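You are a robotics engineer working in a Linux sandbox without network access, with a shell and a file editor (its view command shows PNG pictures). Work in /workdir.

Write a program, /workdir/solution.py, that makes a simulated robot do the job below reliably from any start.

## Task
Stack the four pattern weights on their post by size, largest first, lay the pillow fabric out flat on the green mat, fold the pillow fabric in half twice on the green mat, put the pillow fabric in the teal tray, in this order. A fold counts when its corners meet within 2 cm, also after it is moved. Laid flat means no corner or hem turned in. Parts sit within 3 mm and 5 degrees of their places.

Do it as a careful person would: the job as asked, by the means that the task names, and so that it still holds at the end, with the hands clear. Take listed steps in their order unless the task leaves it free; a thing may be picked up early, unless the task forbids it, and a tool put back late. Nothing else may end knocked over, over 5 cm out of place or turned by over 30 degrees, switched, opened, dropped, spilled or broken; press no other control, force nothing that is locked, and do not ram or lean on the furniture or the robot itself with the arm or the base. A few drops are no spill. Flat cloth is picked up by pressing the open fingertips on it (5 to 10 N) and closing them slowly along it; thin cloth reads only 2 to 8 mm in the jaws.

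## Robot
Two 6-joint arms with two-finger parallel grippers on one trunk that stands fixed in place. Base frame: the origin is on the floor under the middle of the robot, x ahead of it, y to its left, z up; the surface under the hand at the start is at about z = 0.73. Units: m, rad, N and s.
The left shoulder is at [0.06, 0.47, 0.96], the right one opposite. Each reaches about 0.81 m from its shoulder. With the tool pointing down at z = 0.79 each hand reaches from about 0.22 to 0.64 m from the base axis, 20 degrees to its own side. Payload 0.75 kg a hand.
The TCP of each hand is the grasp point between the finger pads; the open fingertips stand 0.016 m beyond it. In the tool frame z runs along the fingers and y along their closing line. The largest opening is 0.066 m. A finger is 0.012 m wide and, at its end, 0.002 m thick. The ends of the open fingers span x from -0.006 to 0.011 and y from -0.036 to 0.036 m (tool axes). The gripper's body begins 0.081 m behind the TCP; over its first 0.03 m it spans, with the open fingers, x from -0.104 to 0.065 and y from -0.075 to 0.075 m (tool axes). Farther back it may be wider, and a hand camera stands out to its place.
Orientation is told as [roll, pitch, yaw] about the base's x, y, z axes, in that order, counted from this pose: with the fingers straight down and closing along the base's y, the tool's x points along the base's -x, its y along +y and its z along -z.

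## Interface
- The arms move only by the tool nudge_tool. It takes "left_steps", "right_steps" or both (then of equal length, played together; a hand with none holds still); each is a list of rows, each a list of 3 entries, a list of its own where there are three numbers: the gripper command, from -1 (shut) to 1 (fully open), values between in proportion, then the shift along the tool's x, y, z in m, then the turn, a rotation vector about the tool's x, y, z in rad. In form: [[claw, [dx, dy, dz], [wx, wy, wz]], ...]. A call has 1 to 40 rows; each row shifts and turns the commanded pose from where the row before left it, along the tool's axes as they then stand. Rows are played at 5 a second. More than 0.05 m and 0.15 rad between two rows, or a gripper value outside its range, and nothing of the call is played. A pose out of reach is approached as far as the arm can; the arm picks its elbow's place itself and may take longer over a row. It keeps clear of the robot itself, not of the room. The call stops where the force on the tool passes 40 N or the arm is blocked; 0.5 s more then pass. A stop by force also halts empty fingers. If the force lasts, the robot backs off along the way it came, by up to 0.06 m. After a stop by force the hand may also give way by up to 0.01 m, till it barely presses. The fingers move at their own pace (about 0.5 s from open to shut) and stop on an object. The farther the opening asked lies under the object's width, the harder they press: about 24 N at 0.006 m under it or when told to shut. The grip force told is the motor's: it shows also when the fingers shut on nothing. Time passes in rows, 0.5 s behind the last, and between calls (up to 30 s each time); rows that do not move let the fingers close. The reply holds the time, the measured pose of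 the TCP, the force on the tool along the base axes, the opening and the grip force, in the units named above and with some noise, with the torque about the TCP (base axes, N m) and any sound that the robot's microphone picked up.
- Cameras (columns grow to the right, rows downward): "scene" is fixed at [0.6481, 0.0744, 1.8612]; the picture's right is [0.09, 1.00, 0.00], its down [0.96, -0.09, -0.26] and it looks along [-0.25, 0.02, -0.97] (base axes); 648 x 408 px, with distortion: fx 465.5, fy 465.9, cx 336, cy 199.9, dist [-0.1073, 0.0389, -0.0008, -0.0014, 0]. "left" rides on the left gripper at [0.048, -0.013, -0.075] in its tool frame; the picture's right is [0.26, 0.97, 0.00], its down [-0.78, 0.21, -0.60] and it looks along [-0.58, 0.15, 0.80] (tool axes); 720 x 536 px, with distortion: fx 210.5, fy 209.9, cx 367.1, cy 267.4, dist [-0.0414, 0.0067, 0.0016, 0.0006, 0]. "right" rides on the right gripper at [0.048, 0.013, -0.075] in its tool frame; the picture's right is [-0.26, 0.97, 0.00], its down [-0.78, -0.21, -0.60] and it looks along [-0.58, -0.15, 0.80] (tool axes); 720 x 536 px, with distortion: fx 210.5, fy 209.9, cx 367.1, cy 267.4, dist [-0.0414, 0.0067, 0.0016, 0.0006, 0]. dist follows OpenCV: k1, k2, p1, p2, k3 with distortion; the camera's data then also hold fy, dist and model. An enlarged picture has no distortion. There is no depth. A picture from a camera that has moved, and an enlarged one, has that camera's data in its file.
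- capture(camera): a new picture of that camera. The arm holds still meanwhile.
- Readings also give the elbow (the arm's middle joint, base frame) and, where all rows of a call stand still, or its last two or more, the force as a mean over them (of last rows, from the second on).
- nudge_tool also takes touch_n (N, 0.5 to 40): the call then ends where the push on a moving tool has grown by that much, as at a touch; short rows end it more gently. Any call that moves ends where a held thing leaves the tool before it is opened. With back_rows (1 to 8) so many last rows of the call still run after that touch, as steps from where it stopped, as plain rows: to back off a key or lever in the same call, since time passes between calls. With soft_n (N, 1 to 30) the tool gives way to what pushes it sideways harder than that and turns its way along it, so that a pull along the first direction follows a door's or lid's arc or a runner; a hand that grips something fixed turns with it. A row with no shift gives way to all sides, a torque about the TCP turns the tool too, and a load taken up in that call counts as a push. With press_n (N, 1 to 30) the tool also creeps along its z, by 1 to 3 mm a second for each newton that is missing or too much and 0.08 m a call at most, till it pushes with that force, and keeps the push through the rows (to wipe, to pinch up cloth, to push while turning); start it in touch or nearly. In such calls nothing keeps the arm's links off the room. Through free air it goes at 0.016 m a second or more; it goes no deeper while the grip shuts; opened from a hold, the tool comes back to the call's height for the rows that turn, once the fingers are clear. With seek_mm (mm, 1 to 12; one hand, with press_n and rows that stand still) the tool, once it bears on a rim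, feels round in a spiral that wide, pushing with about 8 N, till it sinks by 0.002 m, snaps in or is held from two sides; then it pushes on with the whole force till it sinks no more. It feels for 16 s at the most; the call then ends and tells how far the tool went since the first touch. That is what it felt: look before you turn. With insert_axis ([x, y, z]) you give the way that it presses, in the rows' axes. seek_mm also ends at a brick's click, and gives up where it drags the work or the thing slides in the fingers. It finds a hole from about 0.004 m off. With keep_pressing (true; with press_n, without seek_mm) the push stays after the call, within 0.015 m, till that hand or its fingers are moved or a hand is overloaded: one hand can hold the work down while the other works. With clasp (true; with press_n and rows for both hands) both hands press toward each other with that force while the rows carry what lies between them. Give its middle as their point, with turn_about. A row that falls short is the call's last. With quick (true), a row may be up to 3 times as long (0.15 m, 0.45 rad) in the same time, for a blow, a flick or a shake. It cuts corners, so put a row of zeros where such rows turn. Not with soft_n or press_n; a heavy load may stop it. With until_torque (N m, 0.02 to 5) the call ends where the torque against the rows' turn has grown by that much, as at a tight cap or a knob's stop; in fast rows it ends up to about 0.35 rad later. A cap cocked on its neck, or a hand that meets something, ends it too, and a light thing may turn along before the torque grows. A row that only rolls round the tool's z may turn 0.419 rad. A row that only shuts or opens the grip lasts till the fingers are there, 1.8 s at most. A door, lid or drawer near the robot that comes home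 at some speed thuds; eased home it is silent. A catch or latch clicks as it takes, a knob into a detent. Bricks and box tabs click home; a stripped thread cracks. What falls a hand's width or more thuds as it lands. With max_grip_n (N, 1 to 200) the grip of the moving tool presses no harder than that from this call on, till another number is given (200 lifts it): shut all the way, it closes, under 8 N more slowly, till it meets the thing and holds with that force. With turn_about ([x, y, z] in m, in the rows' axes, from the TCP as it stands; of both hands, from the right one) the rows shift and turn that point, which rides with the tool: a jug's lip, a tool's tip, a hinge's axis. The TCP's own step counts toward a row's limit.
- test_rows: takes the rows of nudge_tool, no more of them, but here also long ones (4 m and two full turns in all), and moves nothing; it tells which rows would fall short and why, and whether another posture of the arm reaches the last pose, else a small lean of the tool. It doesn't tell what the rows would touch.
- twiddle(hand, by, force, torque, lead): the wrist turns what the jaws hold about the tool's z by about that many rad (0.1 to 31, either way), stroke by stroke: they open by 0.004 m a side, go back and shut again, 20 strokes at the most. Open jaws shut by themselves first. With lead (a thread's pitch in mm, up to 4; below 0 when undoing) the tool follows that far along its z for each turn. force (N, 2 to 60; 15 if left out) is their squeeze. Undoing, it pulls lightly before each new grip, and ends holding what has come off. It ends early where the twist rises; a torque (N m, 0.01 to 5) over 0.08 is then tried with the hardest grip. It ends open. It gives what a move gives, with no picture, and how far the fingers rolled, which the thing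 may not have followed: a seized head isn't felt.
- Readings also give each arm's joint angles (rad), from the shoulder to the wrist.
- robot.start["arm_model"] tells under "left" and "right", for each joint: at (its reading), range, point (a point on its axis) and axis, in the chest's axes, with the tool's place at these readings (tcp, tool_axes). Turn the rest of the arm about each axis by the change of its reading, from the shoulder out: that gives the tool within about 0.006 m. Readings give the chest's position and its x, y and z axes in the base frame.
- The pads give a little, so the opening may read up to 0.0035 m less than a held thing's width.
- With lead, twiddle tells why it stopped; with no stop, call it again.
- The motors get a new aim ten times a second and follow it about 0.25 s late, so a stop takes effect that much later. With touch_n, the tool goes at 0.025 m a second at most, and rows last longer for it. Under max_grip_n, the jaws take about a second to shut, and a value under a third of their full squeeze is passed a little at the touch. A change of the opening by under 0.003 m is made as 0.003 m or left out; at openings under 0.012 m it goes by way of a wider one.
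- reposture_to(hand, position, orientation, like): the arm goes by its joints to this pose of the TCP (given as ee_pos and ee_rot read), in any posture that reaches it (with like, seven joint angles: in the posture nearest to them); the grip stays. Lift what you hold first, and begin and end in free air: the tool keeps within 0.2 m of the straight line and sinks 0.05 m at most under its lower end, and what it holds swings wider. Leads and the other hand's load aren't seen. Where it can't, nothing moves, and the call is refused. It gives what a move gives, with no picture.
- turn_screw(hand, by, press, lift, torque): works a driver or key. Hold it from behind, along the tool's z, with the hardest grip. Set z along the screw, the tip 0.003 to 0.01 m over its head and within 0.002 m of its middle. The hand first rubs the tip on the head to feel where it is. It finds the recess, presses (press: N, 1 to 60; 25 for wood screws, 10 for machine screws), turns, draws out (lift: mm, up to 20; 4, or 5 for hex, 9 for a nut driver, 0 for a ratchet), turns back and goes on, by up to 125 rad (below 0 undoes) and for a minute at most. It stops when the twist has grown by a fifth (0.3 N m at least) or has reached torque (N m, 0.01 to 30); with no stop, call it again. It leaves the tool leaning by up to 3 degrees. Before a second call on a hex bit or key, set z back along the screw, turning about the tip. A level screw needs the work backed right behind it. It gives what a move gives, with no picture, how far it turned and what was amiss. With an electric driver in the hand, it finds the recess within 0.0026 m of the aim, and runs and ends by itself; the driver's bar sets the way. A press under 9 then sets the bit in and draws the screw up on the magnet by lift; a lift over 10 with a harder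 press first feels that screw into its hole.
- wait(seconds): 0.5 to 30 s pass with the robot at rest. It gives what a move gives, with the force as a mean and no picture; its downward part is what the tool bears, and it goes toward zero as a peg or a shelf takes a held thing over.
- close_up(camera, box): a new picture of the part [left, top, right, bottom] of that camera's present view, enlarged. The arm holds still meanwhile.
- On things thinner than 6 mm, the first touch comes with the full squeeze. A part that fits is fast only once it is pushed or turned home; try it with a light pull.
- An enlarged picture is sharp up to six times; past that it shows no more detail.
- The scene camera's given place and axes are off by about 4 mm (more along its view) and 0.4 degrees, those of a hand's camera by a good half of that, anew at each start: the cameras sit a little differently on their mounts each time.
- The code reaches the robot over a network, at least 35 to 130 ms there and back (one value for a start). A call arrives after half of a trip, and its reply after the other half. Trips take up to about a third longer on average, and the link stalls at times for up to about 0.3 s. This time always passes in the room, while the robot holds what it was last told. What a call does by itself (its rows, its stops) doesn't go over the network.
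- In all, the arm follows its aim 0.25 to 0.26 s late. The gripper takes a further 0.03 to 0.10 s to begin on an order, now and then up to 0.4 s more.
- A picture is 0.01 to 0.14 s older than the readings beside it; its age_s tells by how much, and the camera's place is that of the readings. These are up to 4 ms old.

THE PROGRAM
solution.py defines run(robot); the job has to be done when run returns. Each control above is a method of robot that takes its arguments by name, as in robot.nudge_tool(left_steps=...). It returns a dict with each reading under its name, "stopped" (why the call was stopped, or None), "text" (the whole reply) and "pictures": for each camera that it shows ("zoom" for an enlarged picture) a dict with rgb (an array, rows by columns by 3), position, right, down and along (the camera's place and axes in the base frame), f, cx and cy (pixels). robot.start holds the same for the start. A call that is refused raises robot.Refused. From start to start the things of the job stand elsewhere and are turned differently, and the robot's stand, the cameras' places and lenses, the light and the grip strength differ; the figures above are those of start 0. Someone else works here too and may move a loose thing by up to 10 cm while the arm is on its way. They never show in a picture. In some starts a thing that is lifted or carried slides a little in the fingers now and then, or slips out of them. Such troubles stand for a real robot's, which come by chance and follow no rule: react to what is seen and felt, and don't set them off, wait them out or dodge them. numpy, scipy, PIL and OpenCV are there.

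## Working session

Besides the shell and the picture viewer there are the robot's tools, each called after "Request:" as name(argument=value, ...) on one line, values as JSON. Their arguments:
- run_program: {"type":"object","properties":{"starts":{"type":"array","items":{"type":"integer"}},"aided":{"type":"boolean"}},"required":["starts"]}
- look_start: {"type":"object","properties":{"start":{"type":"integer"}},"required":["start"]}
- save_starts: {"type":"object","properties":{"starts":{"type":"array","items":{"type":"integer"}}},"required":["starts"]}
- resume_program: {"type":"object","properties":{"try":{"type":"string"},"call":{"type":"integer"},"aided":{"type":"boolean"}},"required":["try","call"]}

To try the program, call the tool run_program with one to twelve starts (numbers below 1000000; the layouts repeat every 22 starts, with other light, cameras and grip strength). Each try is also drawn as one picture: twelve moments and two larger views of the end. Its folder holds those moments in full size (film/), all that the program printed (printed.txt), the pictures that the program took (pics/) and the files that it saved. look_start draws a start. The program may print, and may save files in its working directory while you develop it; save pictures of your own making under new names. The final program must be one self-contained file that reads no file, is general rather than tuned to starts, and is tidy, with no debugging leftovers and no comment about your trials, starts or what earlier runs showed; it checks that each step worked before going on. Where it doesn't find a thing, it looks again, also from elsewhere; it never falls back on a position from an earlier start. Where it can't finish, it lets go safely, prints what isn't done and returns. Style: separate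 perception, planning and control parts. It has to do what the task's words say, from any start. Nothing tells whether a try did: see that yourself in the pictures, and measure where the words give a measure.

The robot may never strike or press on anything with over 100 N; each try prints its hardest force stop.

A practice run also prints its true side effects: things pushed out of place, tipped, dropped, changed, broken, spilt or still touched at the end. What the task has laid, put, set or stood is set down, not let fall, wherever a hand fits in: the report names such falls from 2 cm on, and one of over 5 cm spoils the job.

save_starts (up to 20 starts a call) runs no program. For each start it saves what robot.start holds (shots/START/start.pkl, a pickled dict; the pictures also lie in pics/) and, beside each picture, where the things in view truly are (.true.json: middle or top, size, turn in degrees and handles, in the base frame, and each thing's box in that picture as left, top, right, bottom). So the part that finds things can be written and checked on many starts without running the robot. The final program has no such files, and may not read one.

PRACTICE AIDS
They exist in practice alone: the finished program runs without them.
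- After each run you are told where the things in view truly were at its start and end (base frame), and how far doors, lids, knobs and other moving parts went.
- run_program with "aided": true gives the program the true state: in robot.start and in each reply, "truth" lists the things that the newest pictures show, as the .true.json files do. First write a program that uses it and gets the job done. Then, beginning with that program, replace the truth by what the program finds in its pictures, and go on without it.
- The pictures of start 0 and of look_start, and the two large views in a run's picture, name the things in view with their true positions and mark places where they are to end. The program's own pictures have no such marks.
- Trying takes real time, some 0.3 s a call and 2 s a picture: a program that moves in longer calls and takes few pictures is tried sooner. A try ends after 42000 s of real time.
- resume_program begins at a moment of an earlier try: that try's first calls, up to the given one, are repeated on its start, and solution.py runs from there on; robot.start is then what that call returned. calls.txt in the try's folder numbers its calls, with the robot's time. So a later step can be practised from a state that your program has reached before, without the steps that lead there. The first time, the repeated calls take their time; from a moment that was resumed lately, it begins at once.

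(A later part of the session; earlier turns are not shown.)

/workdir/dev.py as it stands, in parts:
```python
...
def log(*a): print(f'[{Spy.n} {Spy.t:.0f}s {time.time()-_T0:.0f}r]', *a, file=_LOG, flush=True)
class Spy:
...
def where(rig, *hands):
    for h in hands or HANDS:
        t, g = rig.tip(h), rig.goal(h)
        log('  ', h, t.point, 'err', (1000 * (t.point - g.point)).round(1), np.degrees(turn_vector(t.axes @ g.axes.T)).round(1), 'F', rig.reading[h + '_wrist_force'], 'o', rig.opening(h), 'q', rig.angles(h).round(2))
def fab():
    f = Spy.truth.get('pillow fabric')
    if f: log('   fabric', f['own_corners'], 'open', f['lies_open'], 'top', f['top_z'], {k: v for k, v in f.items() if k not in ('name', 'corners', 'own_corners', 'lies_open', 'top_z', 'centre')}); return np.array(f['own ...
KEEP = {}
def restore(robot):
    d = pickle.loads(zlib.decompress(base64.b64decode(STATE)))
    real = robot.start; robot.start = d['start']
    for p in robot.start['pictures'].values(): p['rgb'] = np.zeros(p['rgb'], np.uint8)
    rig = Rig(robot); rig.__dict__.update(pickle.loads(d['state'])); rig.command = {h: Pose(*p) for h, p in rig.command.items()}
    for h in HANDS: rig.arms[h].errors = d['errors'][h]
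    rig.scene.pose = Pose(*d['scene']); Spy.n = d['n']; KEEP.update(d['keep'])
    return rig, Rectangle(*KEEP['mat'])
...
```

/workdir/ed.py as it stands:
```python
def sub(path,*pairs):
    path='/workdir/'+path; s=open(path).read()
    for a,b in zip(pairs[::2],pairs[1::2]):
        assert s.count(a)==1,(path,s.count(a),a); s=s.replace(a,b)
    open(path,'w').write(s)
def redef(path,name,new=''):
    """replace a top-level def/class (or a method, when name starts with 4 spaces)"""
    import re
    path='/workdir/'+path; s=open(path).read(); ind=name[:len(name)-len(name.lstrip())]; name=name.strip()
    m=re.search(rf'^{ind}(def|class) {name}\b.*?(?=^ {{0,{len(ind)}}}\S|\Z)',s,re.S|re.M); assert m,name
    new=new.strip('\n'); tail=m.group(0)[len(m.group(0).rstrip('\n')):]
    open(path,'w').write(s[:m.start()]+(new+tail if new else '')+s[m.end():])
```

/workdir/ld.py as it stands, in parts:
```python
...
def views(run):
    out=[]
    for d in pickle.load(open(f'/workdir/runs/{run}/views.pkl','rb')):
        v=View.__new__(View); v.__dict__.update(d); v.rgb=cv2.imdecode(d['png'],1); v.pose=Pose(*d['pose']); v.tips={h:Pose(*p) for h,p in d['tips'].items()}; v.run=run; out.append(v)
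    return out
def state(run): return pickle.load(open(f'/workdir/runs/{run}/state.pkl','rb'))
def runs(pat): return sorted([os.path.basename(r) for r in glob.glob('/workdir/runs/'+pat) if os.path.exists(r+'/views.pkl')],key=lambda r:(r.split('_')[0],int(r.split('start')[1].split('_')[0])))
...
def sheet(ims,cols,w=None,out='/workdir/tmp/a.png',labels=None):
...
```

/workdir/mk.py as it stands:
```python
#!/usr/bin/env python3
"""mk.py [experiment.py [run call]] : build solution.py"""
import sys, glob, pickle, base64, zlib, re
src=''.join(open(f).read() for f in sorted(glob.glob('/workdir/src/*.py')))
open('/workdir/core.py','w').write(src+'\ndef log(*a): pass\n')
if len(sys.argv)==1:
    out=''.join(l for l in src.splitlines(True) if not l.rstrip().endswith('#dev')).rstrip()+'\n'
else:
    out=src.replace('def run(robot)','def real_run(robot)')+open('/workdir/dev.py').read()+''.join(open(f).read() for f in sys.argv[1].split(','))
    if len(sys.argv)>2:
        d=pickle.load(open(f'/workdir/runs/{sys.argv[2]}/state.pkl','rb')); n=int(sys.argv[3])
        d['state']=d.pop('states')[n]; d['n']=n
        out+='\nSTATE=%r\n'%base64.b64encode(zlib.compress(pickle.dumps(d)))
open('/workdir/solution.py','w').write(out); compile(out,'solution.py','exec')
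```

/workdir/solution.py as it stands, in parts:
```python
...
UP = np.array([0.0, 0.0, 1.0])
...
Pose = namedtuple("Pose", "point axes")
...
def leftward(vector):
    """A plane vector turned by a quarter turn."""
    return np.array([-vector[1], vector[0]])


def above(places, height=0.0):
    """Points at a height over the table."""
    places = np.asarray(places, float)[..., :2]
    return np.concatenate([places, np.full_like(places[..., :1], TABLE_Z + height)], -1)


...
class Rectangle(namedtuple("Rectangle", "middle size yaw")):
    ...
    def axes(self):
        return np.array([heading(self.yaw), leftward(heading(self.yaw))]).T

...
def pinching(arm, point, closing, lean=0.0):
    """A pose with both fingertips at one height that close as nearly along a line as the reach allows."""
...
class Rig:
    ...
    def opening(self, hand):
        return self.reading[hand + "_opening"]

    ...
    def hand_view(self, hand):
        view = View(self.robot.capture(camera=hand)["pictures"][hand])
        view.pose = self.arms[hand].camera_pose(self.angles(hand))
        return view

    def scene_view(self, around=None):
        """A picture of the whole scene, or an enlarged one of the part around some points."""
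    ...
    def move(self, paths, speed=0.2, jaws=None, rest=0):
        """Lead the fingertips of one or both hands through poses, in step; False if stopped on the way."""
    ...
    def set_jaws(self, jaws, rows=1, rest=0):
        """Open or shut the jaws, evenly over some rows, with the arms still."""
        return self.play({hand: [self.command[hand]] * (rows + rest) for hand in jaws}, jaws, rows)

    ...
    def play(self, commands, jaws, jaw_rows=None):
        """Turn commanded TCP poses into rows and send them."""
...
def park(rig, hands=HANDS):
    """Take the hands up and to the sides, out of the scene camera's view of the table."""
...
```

View /workdir/tmp/a.png

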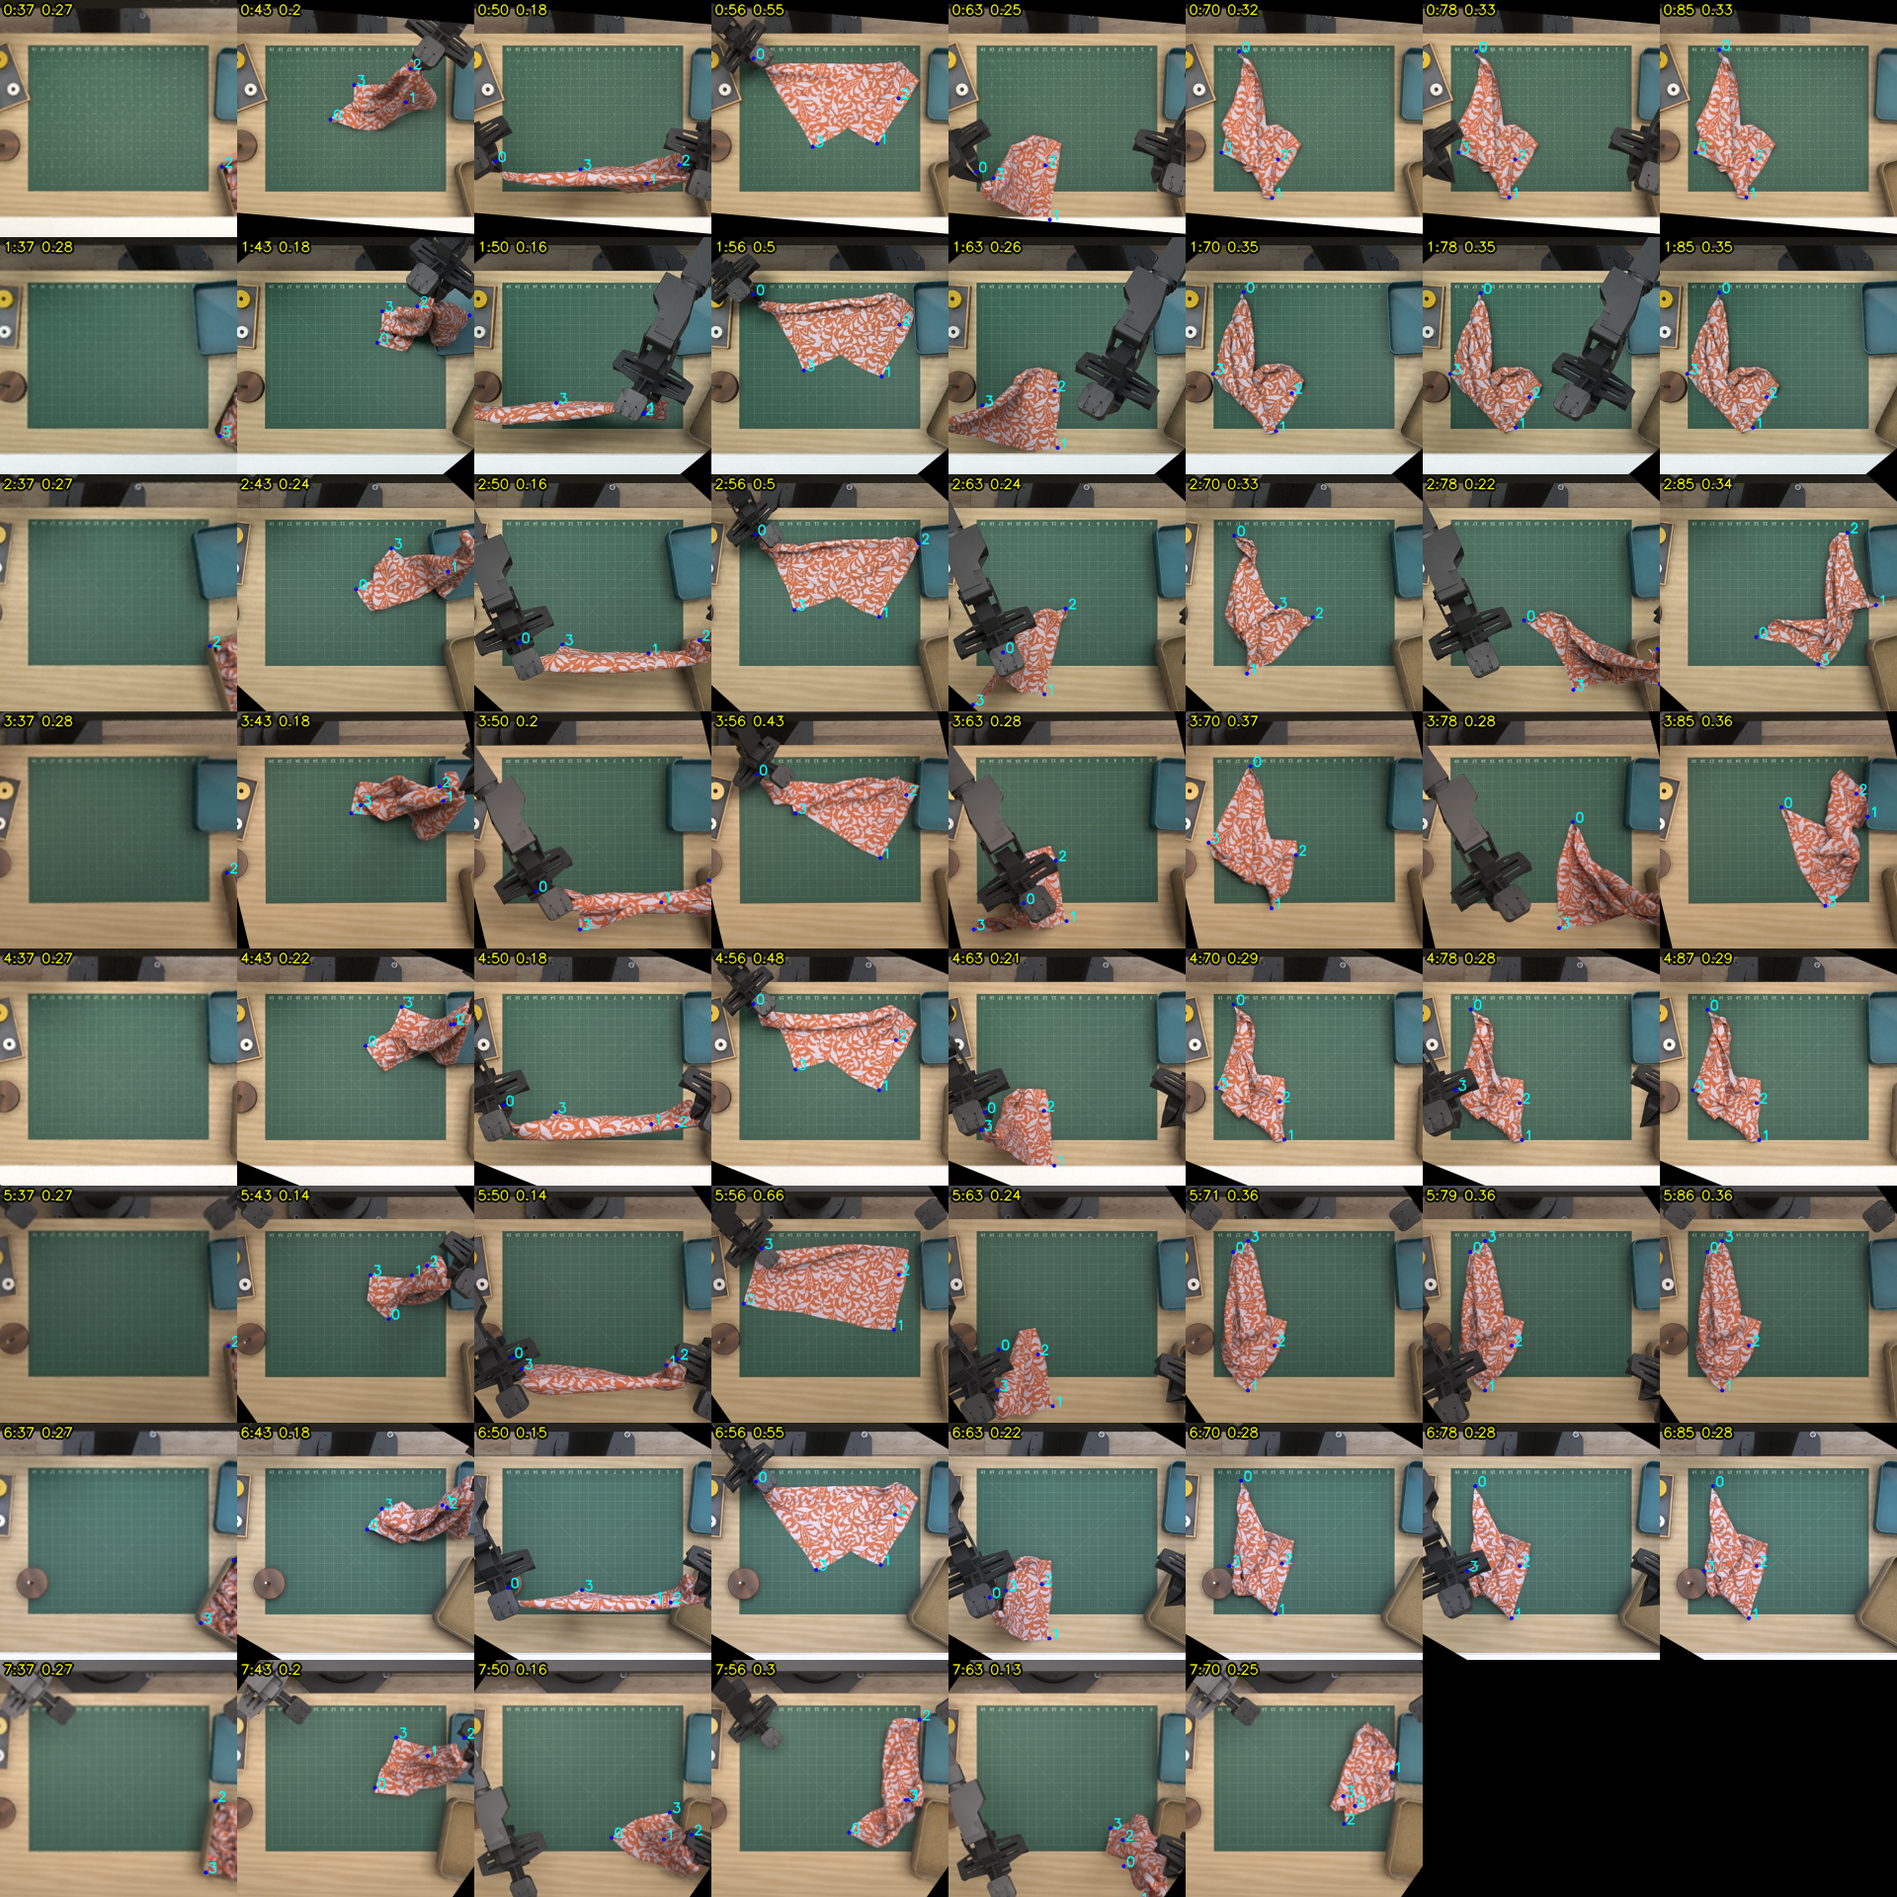

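```bash
cd /workdir; for s in 0 1 2 3 4 5 6 7; do echo == $s; grep -A3 -E ' (tip|peak) ' runs/008_start$s/log.txt | grep -v '^--' | cut -c1-150 | sed 's/  */ /g' | awk 'NR!=4 && NR!=8'; grep '>>' runs/008_start$s/log.txt | cut -c1-250|head -3; done; cat > tmp/v.py <<'E'
import sys; sys.path.insert(0,'/workdir')
from ld import *
ims=[];labs=[]
for r in runs('008*'):
    for v in views(r):
        if v.kind=='hand_view' and v.n in(48,61,62): ims.append(v.rgb[60:400,150:600]); labs.append(f'{r} {v.n}')
sheet(ims,4,450,labels=labs)
E
python3 tmp/v.py
```

```text
== 0
[43 52s 144r] tip 0 [-0.2691 0.9631]
[45 58s 165r] right [0.4767 0.031 0.7346] err [ 0.4 -3.3 -2.5] [-0.2 0.3 -0.1] F [-8.8, -10.0, 7.0] o 0.0355 q [ 0.7 1.2 0.73 0.66 1. -1.
[46 65s 187r] right [0.4788 0.0328 0.7342] err [ 2.5 -1.6 -2.8] [ 0.2 -0.2 -0.2] F [-0.7, -1.4, 5.1] o 0.0021 q [ 0.7 1.2 0.72 0.66 0.99 -1.4
[56 78s 247r] peak 1 [-0.9586 -0.2846]
[58 83s 263r] left [0.5281 0.2043 0.7313] err [ 7.1 -2.6 13.3] [-0.7 -1.1 0.3] F [-4.4, 1.1, 20.1] o 0.0339 q [ 0.51 0.94 1.13 -0.01 1.07 0.85
[59 89s 278r] left [0.5317 0.2049 0.7308] err [10.6 -1.9 12.8] [-1. -1.6 0.5] F [-3.3, 2.2, 17.1] o 0.0 q [ 0.51 0.94 1.12 -0.01 1.06 0.85]
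== 1
[43 51s 135r] tip 0 [-0.4858 0.8741]
[45 56s 155r] right [0.4389 0.0633 0.7352] err [2.7 0.1 4. ] [ 0.4 -0.4 -0.3] F [-4.3, -5.3, 7.8] o 0.035 q [ 0.79 1.19 0.74 0.67 1. -1.41]
[46 63s 183r] right [0.4409 0.0642 0.7355] err [4.8 1. 4.3] [ 0.9 -0.6 -0.1] F [-5.1, -4.8, 6.2] o 0.002 q [ 0.79 1.19 0.73 0.68 1. -1.42]
[56 76s 262r] peak 1 [-0.9267 -0.3758]
[58 82s 287r] left [0.5235 0.1099 0.7316] err [ 6.7 -4.7 13.6] [-1.1 -1.2 0.4] F [-8.3, 6.1, 18.3] o 0.0333 q [0.66 1.08 0.84 0. 1.18 1.04]
[59 90s 323r] left [0.5262 0.1101 0.7312] err [ 9.4 -4.6 13.2] [-1.2 -1.5 0.6] F [-2.8, 2.1, 15.9] o 0.0 q [ 0.66 1.09 0.82 -0. 1.18 1.05]
== 2
[43 49s 107r] tip 0 [0.2251 0.9743]
[45 55s 128r] right [0.4737 0.0098 0.7334] err [ 8.1 6.4 15.4] [ 1.5 -1.3 -0.3] F [1.8, 0.9, 16.5] o 0.0343 q [ 0.82 1.15 0.71 0.12 1.03 -0.45
[46 61s 153r] right [0.4727 0.0125 0.7336] err [ 7.1 9.2 15.6] [ 1.9 -1.2 -0.1] F [-3.9, -3.7, 13.2] o 0.002 q [ 0.82 1.15 0.71 0.13 1.03 -0.4
[56 74s 211r] peak 1 [-0.9351 -0.3544]
[58 80s 236r] left [0.5217 0.1055 0.7311] err [ 6.1 -5.6 13.1] [-0.8 -1.4 0.1] F [-7.5, 5.7, 15.2] o 0.0364 q [0.64 1.14 0.71 0.03 1.27 1.1 ]
[59 86s 266r] left [0.524 0.1053 0.7313] err [ 8.3 -5.8 13.3] [-1.1 -1.7 0. ] F [-3.0, 1.7, 12.6] o 0.0 q [0.64 1.14 0.7 0.03 1.26 1.09]
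== 3
[43 51s 133r] tip 0 [-0.6091 0.7931]
[45 57s 153r] right [0.4095 0.0785 0.7355] err [ 1.9 -0.5 1.2] [ 0.2 0.1 -0.5] F [-6.3, -8.5, 8.4] o 0.0367 q [ 0.85 1.19 0.73 0.62 0.93 -1.2
[46 64s 187r] right [0.4102 0.0803 0.7346] err [2.6 1.4 0.3] [ 0.6 -0.1 -0.4] F [-0.7, 0.2, 6.0] o 0.002 q [ 0.85 1.2 0.72 0.62 0.93 -1.3 ]
[56 77s 247r] peak 1 [-0.9494 -0.314 ]
[58 81s 266r] left [0.5299 0.202 0.7314] err [ 5.6 -2.9 13.4] [-0.7 -1.1 0.2] F [-6.1, 2.3, 21.4] o 0.034 q [0.48 0.93 1.15 0.04 1.02 0.77]
[59 83s 273r] left [0.5324 0.2029 0.7312] err [ 8.1 -2. 13.2] [-0.7 -1.4 0.3] F [-2.9, 2.7, 18.2] o 0.0 q [0.48 0.93 1.14 0.03 1.02 0.77]
[64 92s 299r]    >> nudge_tool ["left hand out of reach, approached as far as the arm can: row 14 (row 14: the arm can't take that pose from this posture; short by 0.011 m and 0.017 rad)"]
== 4
[43 51s 133r] tip 0 [0.1804 0.9836]
[45 56s 162r] right [0.4286 0.0319 0.7331] err [ 5.1 6.3 15.1] [ 1.3 -0.8 -0.1] F [-6.2, -7.6, 14.9] o 0.0342 q [ 0.91 1.16 0.7 0.06 1.13 -0.
[46 59s 176r] right [0.4284 0.034 0.7332] err [ 4.9 8.4 15.2] [ 1.7 -1.1 0. ] F [0.7, 0.7, 14.2] o 0.0018 q [ 0.92 1.16 0.7 0.06 1.12 -0.57
[56 72s 246r] peak 1 [-0.9411 -0.3381]
[58 77s 272r] left [0.5283 0.1029 0.7316] err [ 6.8 -3.7 13.6] [-0.8 -1.2 0.1] F [-6.1, 5.1, 17.2] o 0.0353 q [0.65 1.14 0.72 0.04 1.25 1. ]
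[59 84s 297r] left [0.5303 0.1025 0.7315] err [ 8.9 -4.1 13.5] [-1.2 -1.5 0.5] F [2.4, 0.0, 17.6] o 0.0 q [0.65 1.14 0.72 0.04 1.24 1.01]
[74 116s 394r]    >> nudge_tool ['stopped in row 7 (right hand): the held thing left the tool; the commanded pose is now the measured one']
== 5
[43 52s 129r] tip 3 [0.7866 0.6175]
[45 57s 148r] right [0.3997 0.0936 0.7336] err [-2. 6.1 15.6] [ 0.3 -0.6 0.7] F [-6.7, -11.3, 17.5] o 0.0342 q [ 1.08 1.16 0.73 -0.22 0.87 0
[46 64s 178r] right [0.4041 0.0935 0.7335] err [ 2.4 6. 15.5] [ 1.1 -1. 0.1] F [-3.5, -7.0, 16.8] o 0.0025 q [ 1.08 1.16 0.74 -0.23 0.85 0.
[56 81s 252r] peak 2 [-0.1594 -0.9872]
[58 85s 267r] left [0.3835 0.2008 0.7321] err [ 6.5 -2.6 14.1] [-0.8 -1.2 -0.2] F [-7.4, 6.3, 29.8] o 0.0342 q [ 0.68 0.64 1.75 -0.01 0.76 -1.06
[59 92s 284r] left [0.3836 0.1975 0.7318] err [ 6.6 -5.8 13.8] [-1.1 -1.6 0.1] F [-6.1, 4.6, 27.2] o 0.0 q [ 0.69 0.64 1.75 -0.01 0.76 -1.05]
[60 93s 288r]    >> nudge_tool ['stopped in row 3 (left hand): the held thing left the tool; the commanded pose is now the measured one']
== 6
[43 49s 131r] tip 0 [-0.3694 0.9293]
[45 54s 157r] right [0.4434 0.0299 0.733 ] err [ 5.9 -1.1 12.4] [ 0.9 0.3 -0.6] F [-12.7, -15.7, 20.8] o 0.034 q [ 0.79 1.18 0.73 0.48 1.1 -1
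[46 61s 181r] right [0.4423 0.0313 0.733 ] err [ 4.8 0.3 12.4] [ 0.9 0.3 -0.7] F [-10.0, -13.2, 18.9] o 0.0074 q [ 0.79 1.18 0.73 0.47 1.1 -
[56 74s 243r] peak 1 [-0.9436 -0.3312]
[58 79s 258r] left [0.5328 0.1084 0.7322] err [10.4 -4.3 14.2] [-1.1 -1.9 0.4] F [-1.5, 1.3, 15.3] o 0.0344 q [ 0.66 1.14 0.71 -0.03 1.23 0.97
[59 86s 278r] left [0.5339 0.1098 0.7319] err [11.5 -3. 13.9] [-1.2 -1.8 0.6] F [0.7, 0.0, 15.8] o 0.0 q [ 0.66 1.14 0.71 -0.03 1.23 0.97]
== 7
[43 49s 109r] tip 0 [-0.3681 0.9298]
[45 55s 135r] right [0.4967 0.0703 0.7603] err [ 0.2 -3. -7.4] [-0.5 0.2 -0.1] F [-7.1, -5.0, 2.3] o 0.035 q [ 0.69 1.21 0.74 0.94 0.83 -1.51
[46 56s 141r] right [0.4972 0.0711 0.7601] err [ 0.6 -2.1 -7.6] [-0.3 0.2 -0.1] F [-2.5, -1.3, 0.8] o 0.0 q [ 0.69 1.21 0.74 0.94 0.83 -1.52]
[56 73s 226r] peak 1 [-0.5685 -0.8227]
[58 79s 238r] left [0.5215 0.1897 0.7329] err [ 6.7 -3.7 14.9] [-0.7 -1. 0.3] F [-6.0, 4.3, 19.4] o 0.0338 q [0.52 0.91 1.17 0.1 0.97 1.42]
[59 86s 265r] left [0.5247 0.1873 0.7332] err [ 9.9 -6.1 15.2] [-1. -1.7 0.5] F [-1.6, 2.4, 16.8] o 0.0038 q [0.53 0.91 1.16 0.1 0.97 1.43]
[71 104s 309r]    >> nudge_tool ['left hand out of reach, approached as far as the arm can: row 17 (row 17: the arm would meet the other arm; short by 0.019 m and 0.0 rad)', 'right hand out of reach, approached as far as the arm can: row 17 (row 17: 
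[72 105s 310r]    >> nudge_tool ['stops so far: 1', 'stopped in row 2 (left hand): the arm was blocked (hand on the other arm); the commanded pose is now the measured one']
[73 107s 311r]    >> nudge_tool ['stops so far: 1']
```

View /workdir/tmp/a.png

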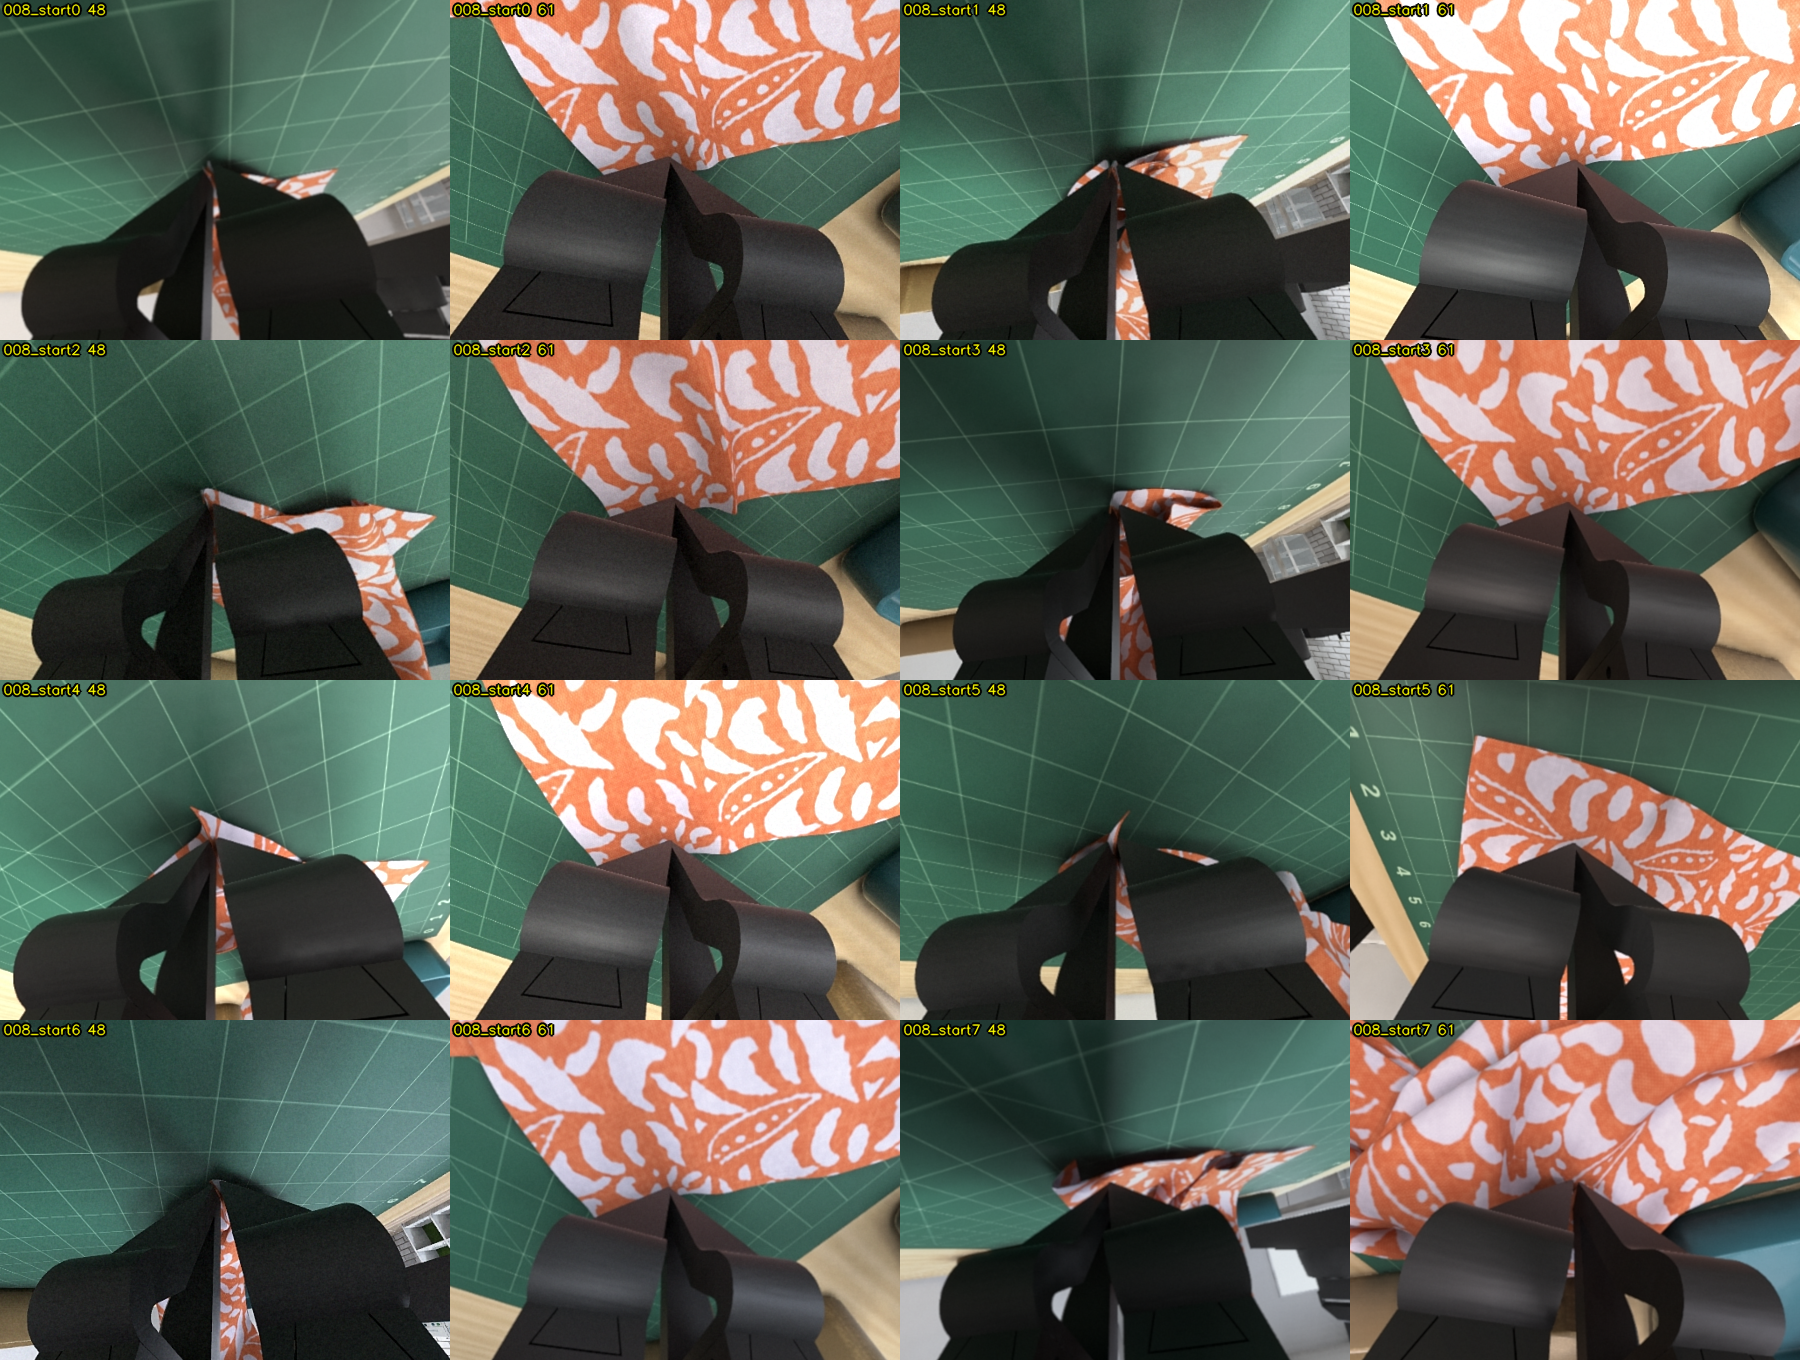

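```bash
cd /workdir; python3 - <<'E'
import sys; sys.path.insert(0,'/workdir')
from ed import *
s=open('mk.py').read()
a=s.index("    if len(sys.argv)>2:"); b=s.index("open('/workdir/solution.py'")
s=s[:a]+'''    if len(sys.argv)>2:
        D=[]
        for arg in sys.argv[2:]:
            r,n=arg.split(':'); d=pickle.load(open(f'/workdir/runs/{r}/state.pkl','rb')); n=int(n)
            d['state']=d.pop('states')[n]; d['n']=n; d['name']=r; D.append(d)
        out+='\\nSTATE=%r\\n'%base64.b64encode(zlib.compress(pickle.dumps(D)))
'''+s[b:]
open('mk.py','w').write(s)
sub('dev.py',"    d = pickle.loads(zlib.decompress(base64.b64decode(STATE)))\n","""    D = pickle.loads(zlib.decompress(base64.b64decode(STATE)))
    key = lambda r: np.r_[r['t'], r['left_ee_pos'], r['right_ee_pos']]
    d = min(D, key=lambda d: np.abs(key(pickle.loads(d['state'])['reading']) - key(robot.start)).sum()); Spy.which = D.index(d) if 0 else [x is d for x in D].index(True)
    log('resumed', d['name'], d['n'], key(pickle.loads(d['state'])['reading']) - key(robot.start))
""")
E
cat > e6.py <<'E'
up=lambda p,h:Pose(p.point+h*UP,p.axes)
def press(rig,poses,force=9):
    depth={h:0.002 for h in poses}
    for k in range(4):
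        rig.move({h:up(p,-depth[h]) for h,p in poses.items()},speed=0.06); where(rig,*poses)
        miss={h:force-rig.reading[h+'_wrist_force'][2] for h in poses}
        if max(map(abs,miss.values()))<2.5: break
        for h in poses: depth[h]+=miss[h]/1500 if abs(miss[h])>=2.5 else 0
def shut(rig,hands,rows):
    if rows==1: return rig.set_jaws({h:0 for h in hands})
    rig.play({h:[up(rig.command[h],2e-4*(k%2==0)) for k in range(rows)] for h in hands},{h:0 for h in hands})
def trial(rig,h,place,closing,width,rows,lean=0.,force=9):
    p=pinching(rig.arms[h],above(place),closing,lean); log('TRIAL',place,closing,width,rows,lean,force,'lean',np.arccos(-p.axes[2,2]))
    rig.move({h:[up(p,0.06),up(p,0.02)]},jaws={h:width}); press(rig,{h:p},force); rig.hand_view(h)
    shut(rig,[h],rows); where(rig,h); rig.hand_view(h)
    rig.move({h:up(p,0.05)},speed=0.15); log('RESULT',rig.opening(h)); rig.hand_view(h)
    ok=rig.opening(h)>0.0005
    if ok:
        rig.move({h:up(p,0.005)},speed=0.1); rig.set_jaws({h:width}); rig.move({h:up(p,0.05)},speed=0.15)
    rig.hand_view(h)
    return ok
def main(robot):
    rig,mat=restore(robot); w=Spy.which
    rig.scene_view(above(mat.corners)); C=(fab()+KEEP['off'])[:,:2]
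    X,Y=np.eye(2)
    if w==0:
        for place,closing,width,rows in [(C[1]+[-0.05,-0.10],Y,0.02,1),(C[1]+[-0.05,-0.10],Y,0.02,8),(C[1]+[-0.05,-0.10],Y,0.035,1),(C[1]+[-0.05,-0.10],Y,0.035,8),(C[1]+[-0.05,-0.10],Y,0.055,8)]:
            trial(rig,'left',place,closing,width,rows)
    else:
        d=np.array([-0.94,-0.33])
        L={1:[(0.03,leftward(d),0.035,8),(0.04,leftward(d),0.05,8)],2:[(0.012,d,0.04,8),(0.025,d,0.035,8),(0.03,d,0.055,8)]}[w]
        for inset,closing,width,rows in L: trial(rig,'left',C[1]+inset*d,closing,width,rows)
    park(rig,['left']); rig.scene_view(above(mat.corners)); fab()
E
./mk.py e6.py 008_start5:55 008_start0:55 008_start1:55; sed -n 50,58p runs/008_start0/calls.txt | cut -c1-100
```

```text
50 69.5 s close_up
51 72.7 s nudge_tool
52 74.5 s nudge_tool
53 74.6 s capture
54 75.7 s nudge_tool
55 77.5 s nudge_tool
56 77.6 s close_up
57 80.9 s nudge_tool
58 82.8 s nudge_tool
```

Request:
resume_program(try="008_start5", call=55, aided=true)

```text
start 5: the program ran to its end; ended at 157 s after 63 calls; force stops 0; side effects: pillow fabric is still touched; picture: runs/009_start5/film.png
truly, at the start (base frame, m): weight post middle [0.574, -0.277, 0.772], turned -60.0 degrees; large pattern weight middle [0.427, -0.377, 0.744], turned -82.0 degrees; medium pattern weight middle [0.344, -0.328, 0.744], turned -149.0 degrees; small pattern weight middle [0.337, -0.4, 0.744], turned -82.0 degrees; tiny pattern weight middle [0.419, -0.289, 0.744], turned 31.0 degrees; pillow fabric middle [0.681, 0.433, 0.753], its own corners [[0.752, 0.534, 0.745], [0.58, 0.512, 0.739], [0.595, 0.338, 0.739], [0.795, 0.366, 0.747]], 27% lying open; green mat top [0.475, 0.025, 0.73], turned 90.0 degrees; fabric tray top [0.385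, 0.411, 0.734], turned -86.0 degrees; pattern weight tray middle [0.377, -0.354, 0.736], turned -82.0 degrees
truly, at the end (base frame, m): weight post middle [0.574, -0.277, 0.772], turned -60.0 degrees; large pattern weight middle [0.427, -0.377, 0.744], turned -82.0 degrees; medium pattern weight middle [0.344, -0.328, 0.744], turned -149.0 degrees; small pattern weight middle [0.337, -0.4, 0.744], turned -82.0 degrees; tiny pattern weight middle [0.419, -0.289, 0.744], turned 31.0 degrees; pillow fabric middle [0.407, 0.008, 0.735], its own corners [[0.47, -0.234, 0.731], [0.579, 0.153, 0.733], [0.422, 0.209, 0.731], [0.316, -0.17, 0.73]], 64% lying open; green mat top [0.475, 0.025, 0.73], turned 90.0 degrees; fabric tray top [0.385, 0.411, 0.734], turned -86.0 degrees; pattern weight tray middle [0.377, -0.354, 0.736], turned -82.0 degrees; teal tray middle [0.385, 0.411, 0.75], turned -86.0 degrees
```

Request:
resume_program(try="008_start0", call=55, aided=true)

```text
start 0: the program ran to its end; ended at 110 s after 26 calls; force stops 0; side effects: pillow fabric is still touched; picture: runs/010_start0/film.png
truly, at the start (base frame, m): weight post middle [0.554, -0.252, 0.772], turned 93.0 degrees; large pattern weight middle [0.424, -0.294, 0.744], turned -69.0 degrees; medium pattern weight middle [0.313, -0.263, 0.744], turned -69.0 degrees; small pattern weight middle [0.332, -0.328, 0.744], turned -79.0 degrees; tiny pattern weight middle [0.396, -0.222, 0.744], turned -69.0 degrees; pillow fabric middle [0.685, 0.479, 0.753], its own corners [[0.739, 0.59, 0.745], [0.573, 0.54, 0.739], [0.615, 0.371, 0.739], [0.809, 0.431, 0.747]], 27% lying open; green mat top [0.475, 0.075, 0.73], turned 90.0 degrees; fabric tray top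 [0.39, 0.48, 0.734], turned -93.0 degrees; pattern weight tray middle [0.369, -0.283, 0.736], turned -69.0 degrees; teal tray middle [0.39, 0.48, 0.75], turned -93.0 degrees
truly, at the end (base frame, m): weight post middle [0.554, -0.252, 0.772], turned 93.0 degrees; large pattern weight middle [0.424, -0.294, 0.744], turned -69.0 degrees; medium pattern weight middle [0.313, -0.263, 0.744], turned -69.0 degrees; small pattern weight middle [0.332, -0.328, 0.744], turned -79.0 degrees; tiny pattern weight middle [0.396, -0.222, 0.744], turned -69.0 degrees; pillow fabric middle [0.408, 0.114, 0.735], its own corners [[0.307, -0.142, 0.746], [0.556, 0.175, 0.746], [0.433, 0.256, 0.731], [0.556, 0.022, 0.732]], 53% lying open; green mat top [0.475, 0.075, 0.73], turned 90.0 degrees; fabric tray top [0.39, 0.48, 0.734], turned -93.0 degrees; pattern weight tray middle [0.369, -0.283, 0.736], turned -69.0 degrees; teal tray middle [0.39, 0.48, 0.75], turned -93.0 degrees
```

Request:
resume_program(try="008_start1", call=55, aided=true)

```text
start 1: the program ran to its end; ended at 127 s after 39 calls; force stops 0; side effects: pillow fabric is still touched; picture: runs/011_start1/film.png
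truly, at the start (base frame, m): weight post middle [0.565, -0.33, 0.772], turned -36.0 degrees; large pattern weight middle [0.407, -0.416, 0.744], turned -94.0 degrees; medium pattern weight middle [0.318, -0.342, 0.744], turned -94.0 degrees; small pattern weight middle [0.332, -0.428, 0.744], turned -92.0 degrees; tiny pattern weight middle [0.412, -0.339, 0.744], turned -94.0 degrees; pillow fabric middle [0.647, 0.384, 0.753], its own corners [[0.761, 0.43, 0.745], [0.605, 0.505, 0.739], [0.523, 0.352, 0.739], [0.706, 0.266, 0.747]], 28% lying open; green mat top [0.475, -0.025, 0.73], turned 90.0 degrees; fabric tray top [0.37, 0.328, 0.734], turned -85.0 degrees; pattern weight tray middle [0.362, -0.383, 0.736], turned -94.0 degrees; teal tray middle [0.37, 0.328, 0.75], turned -85.0 degrees
truly, at the end (base frame, m): weight post middle [0.565, -0.33, 0.772], turned -36.0 degrees; large pattern weight middle [0.407, -0.416, 0.744], turned -94.0 degrees; medium pattern weight middle [0.318, -0.342, 0.744], turned -94.0 degrees; small pattern weight middle [0.332, -0.428, 0.744], turned -92.0 degrees; tiny pattern weight middle [0.412, -0.339, 0.744], turned -94.0 degrees; pillow fabric middle [0.4, 0.014, 0.735], its own corners [[0.305, -0.235, 0.745], [0.562, 0.099, 0.734], [0.428, 0.182, 0.731], [0.518, -0.109, 0.732]], 52% lying open; green mat top [0.475, -0.025, 0.73], turned 90.0 degrees; fabric tray top [0.371, 0.349, 0.734], turned -87.0 degrees; pattern weight tray middle [0.362, -0.383, 0.736], turned -94.0 degrees; teal tray middle [0.371, 0.349, 0.75], turned -87.0 degrees
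```

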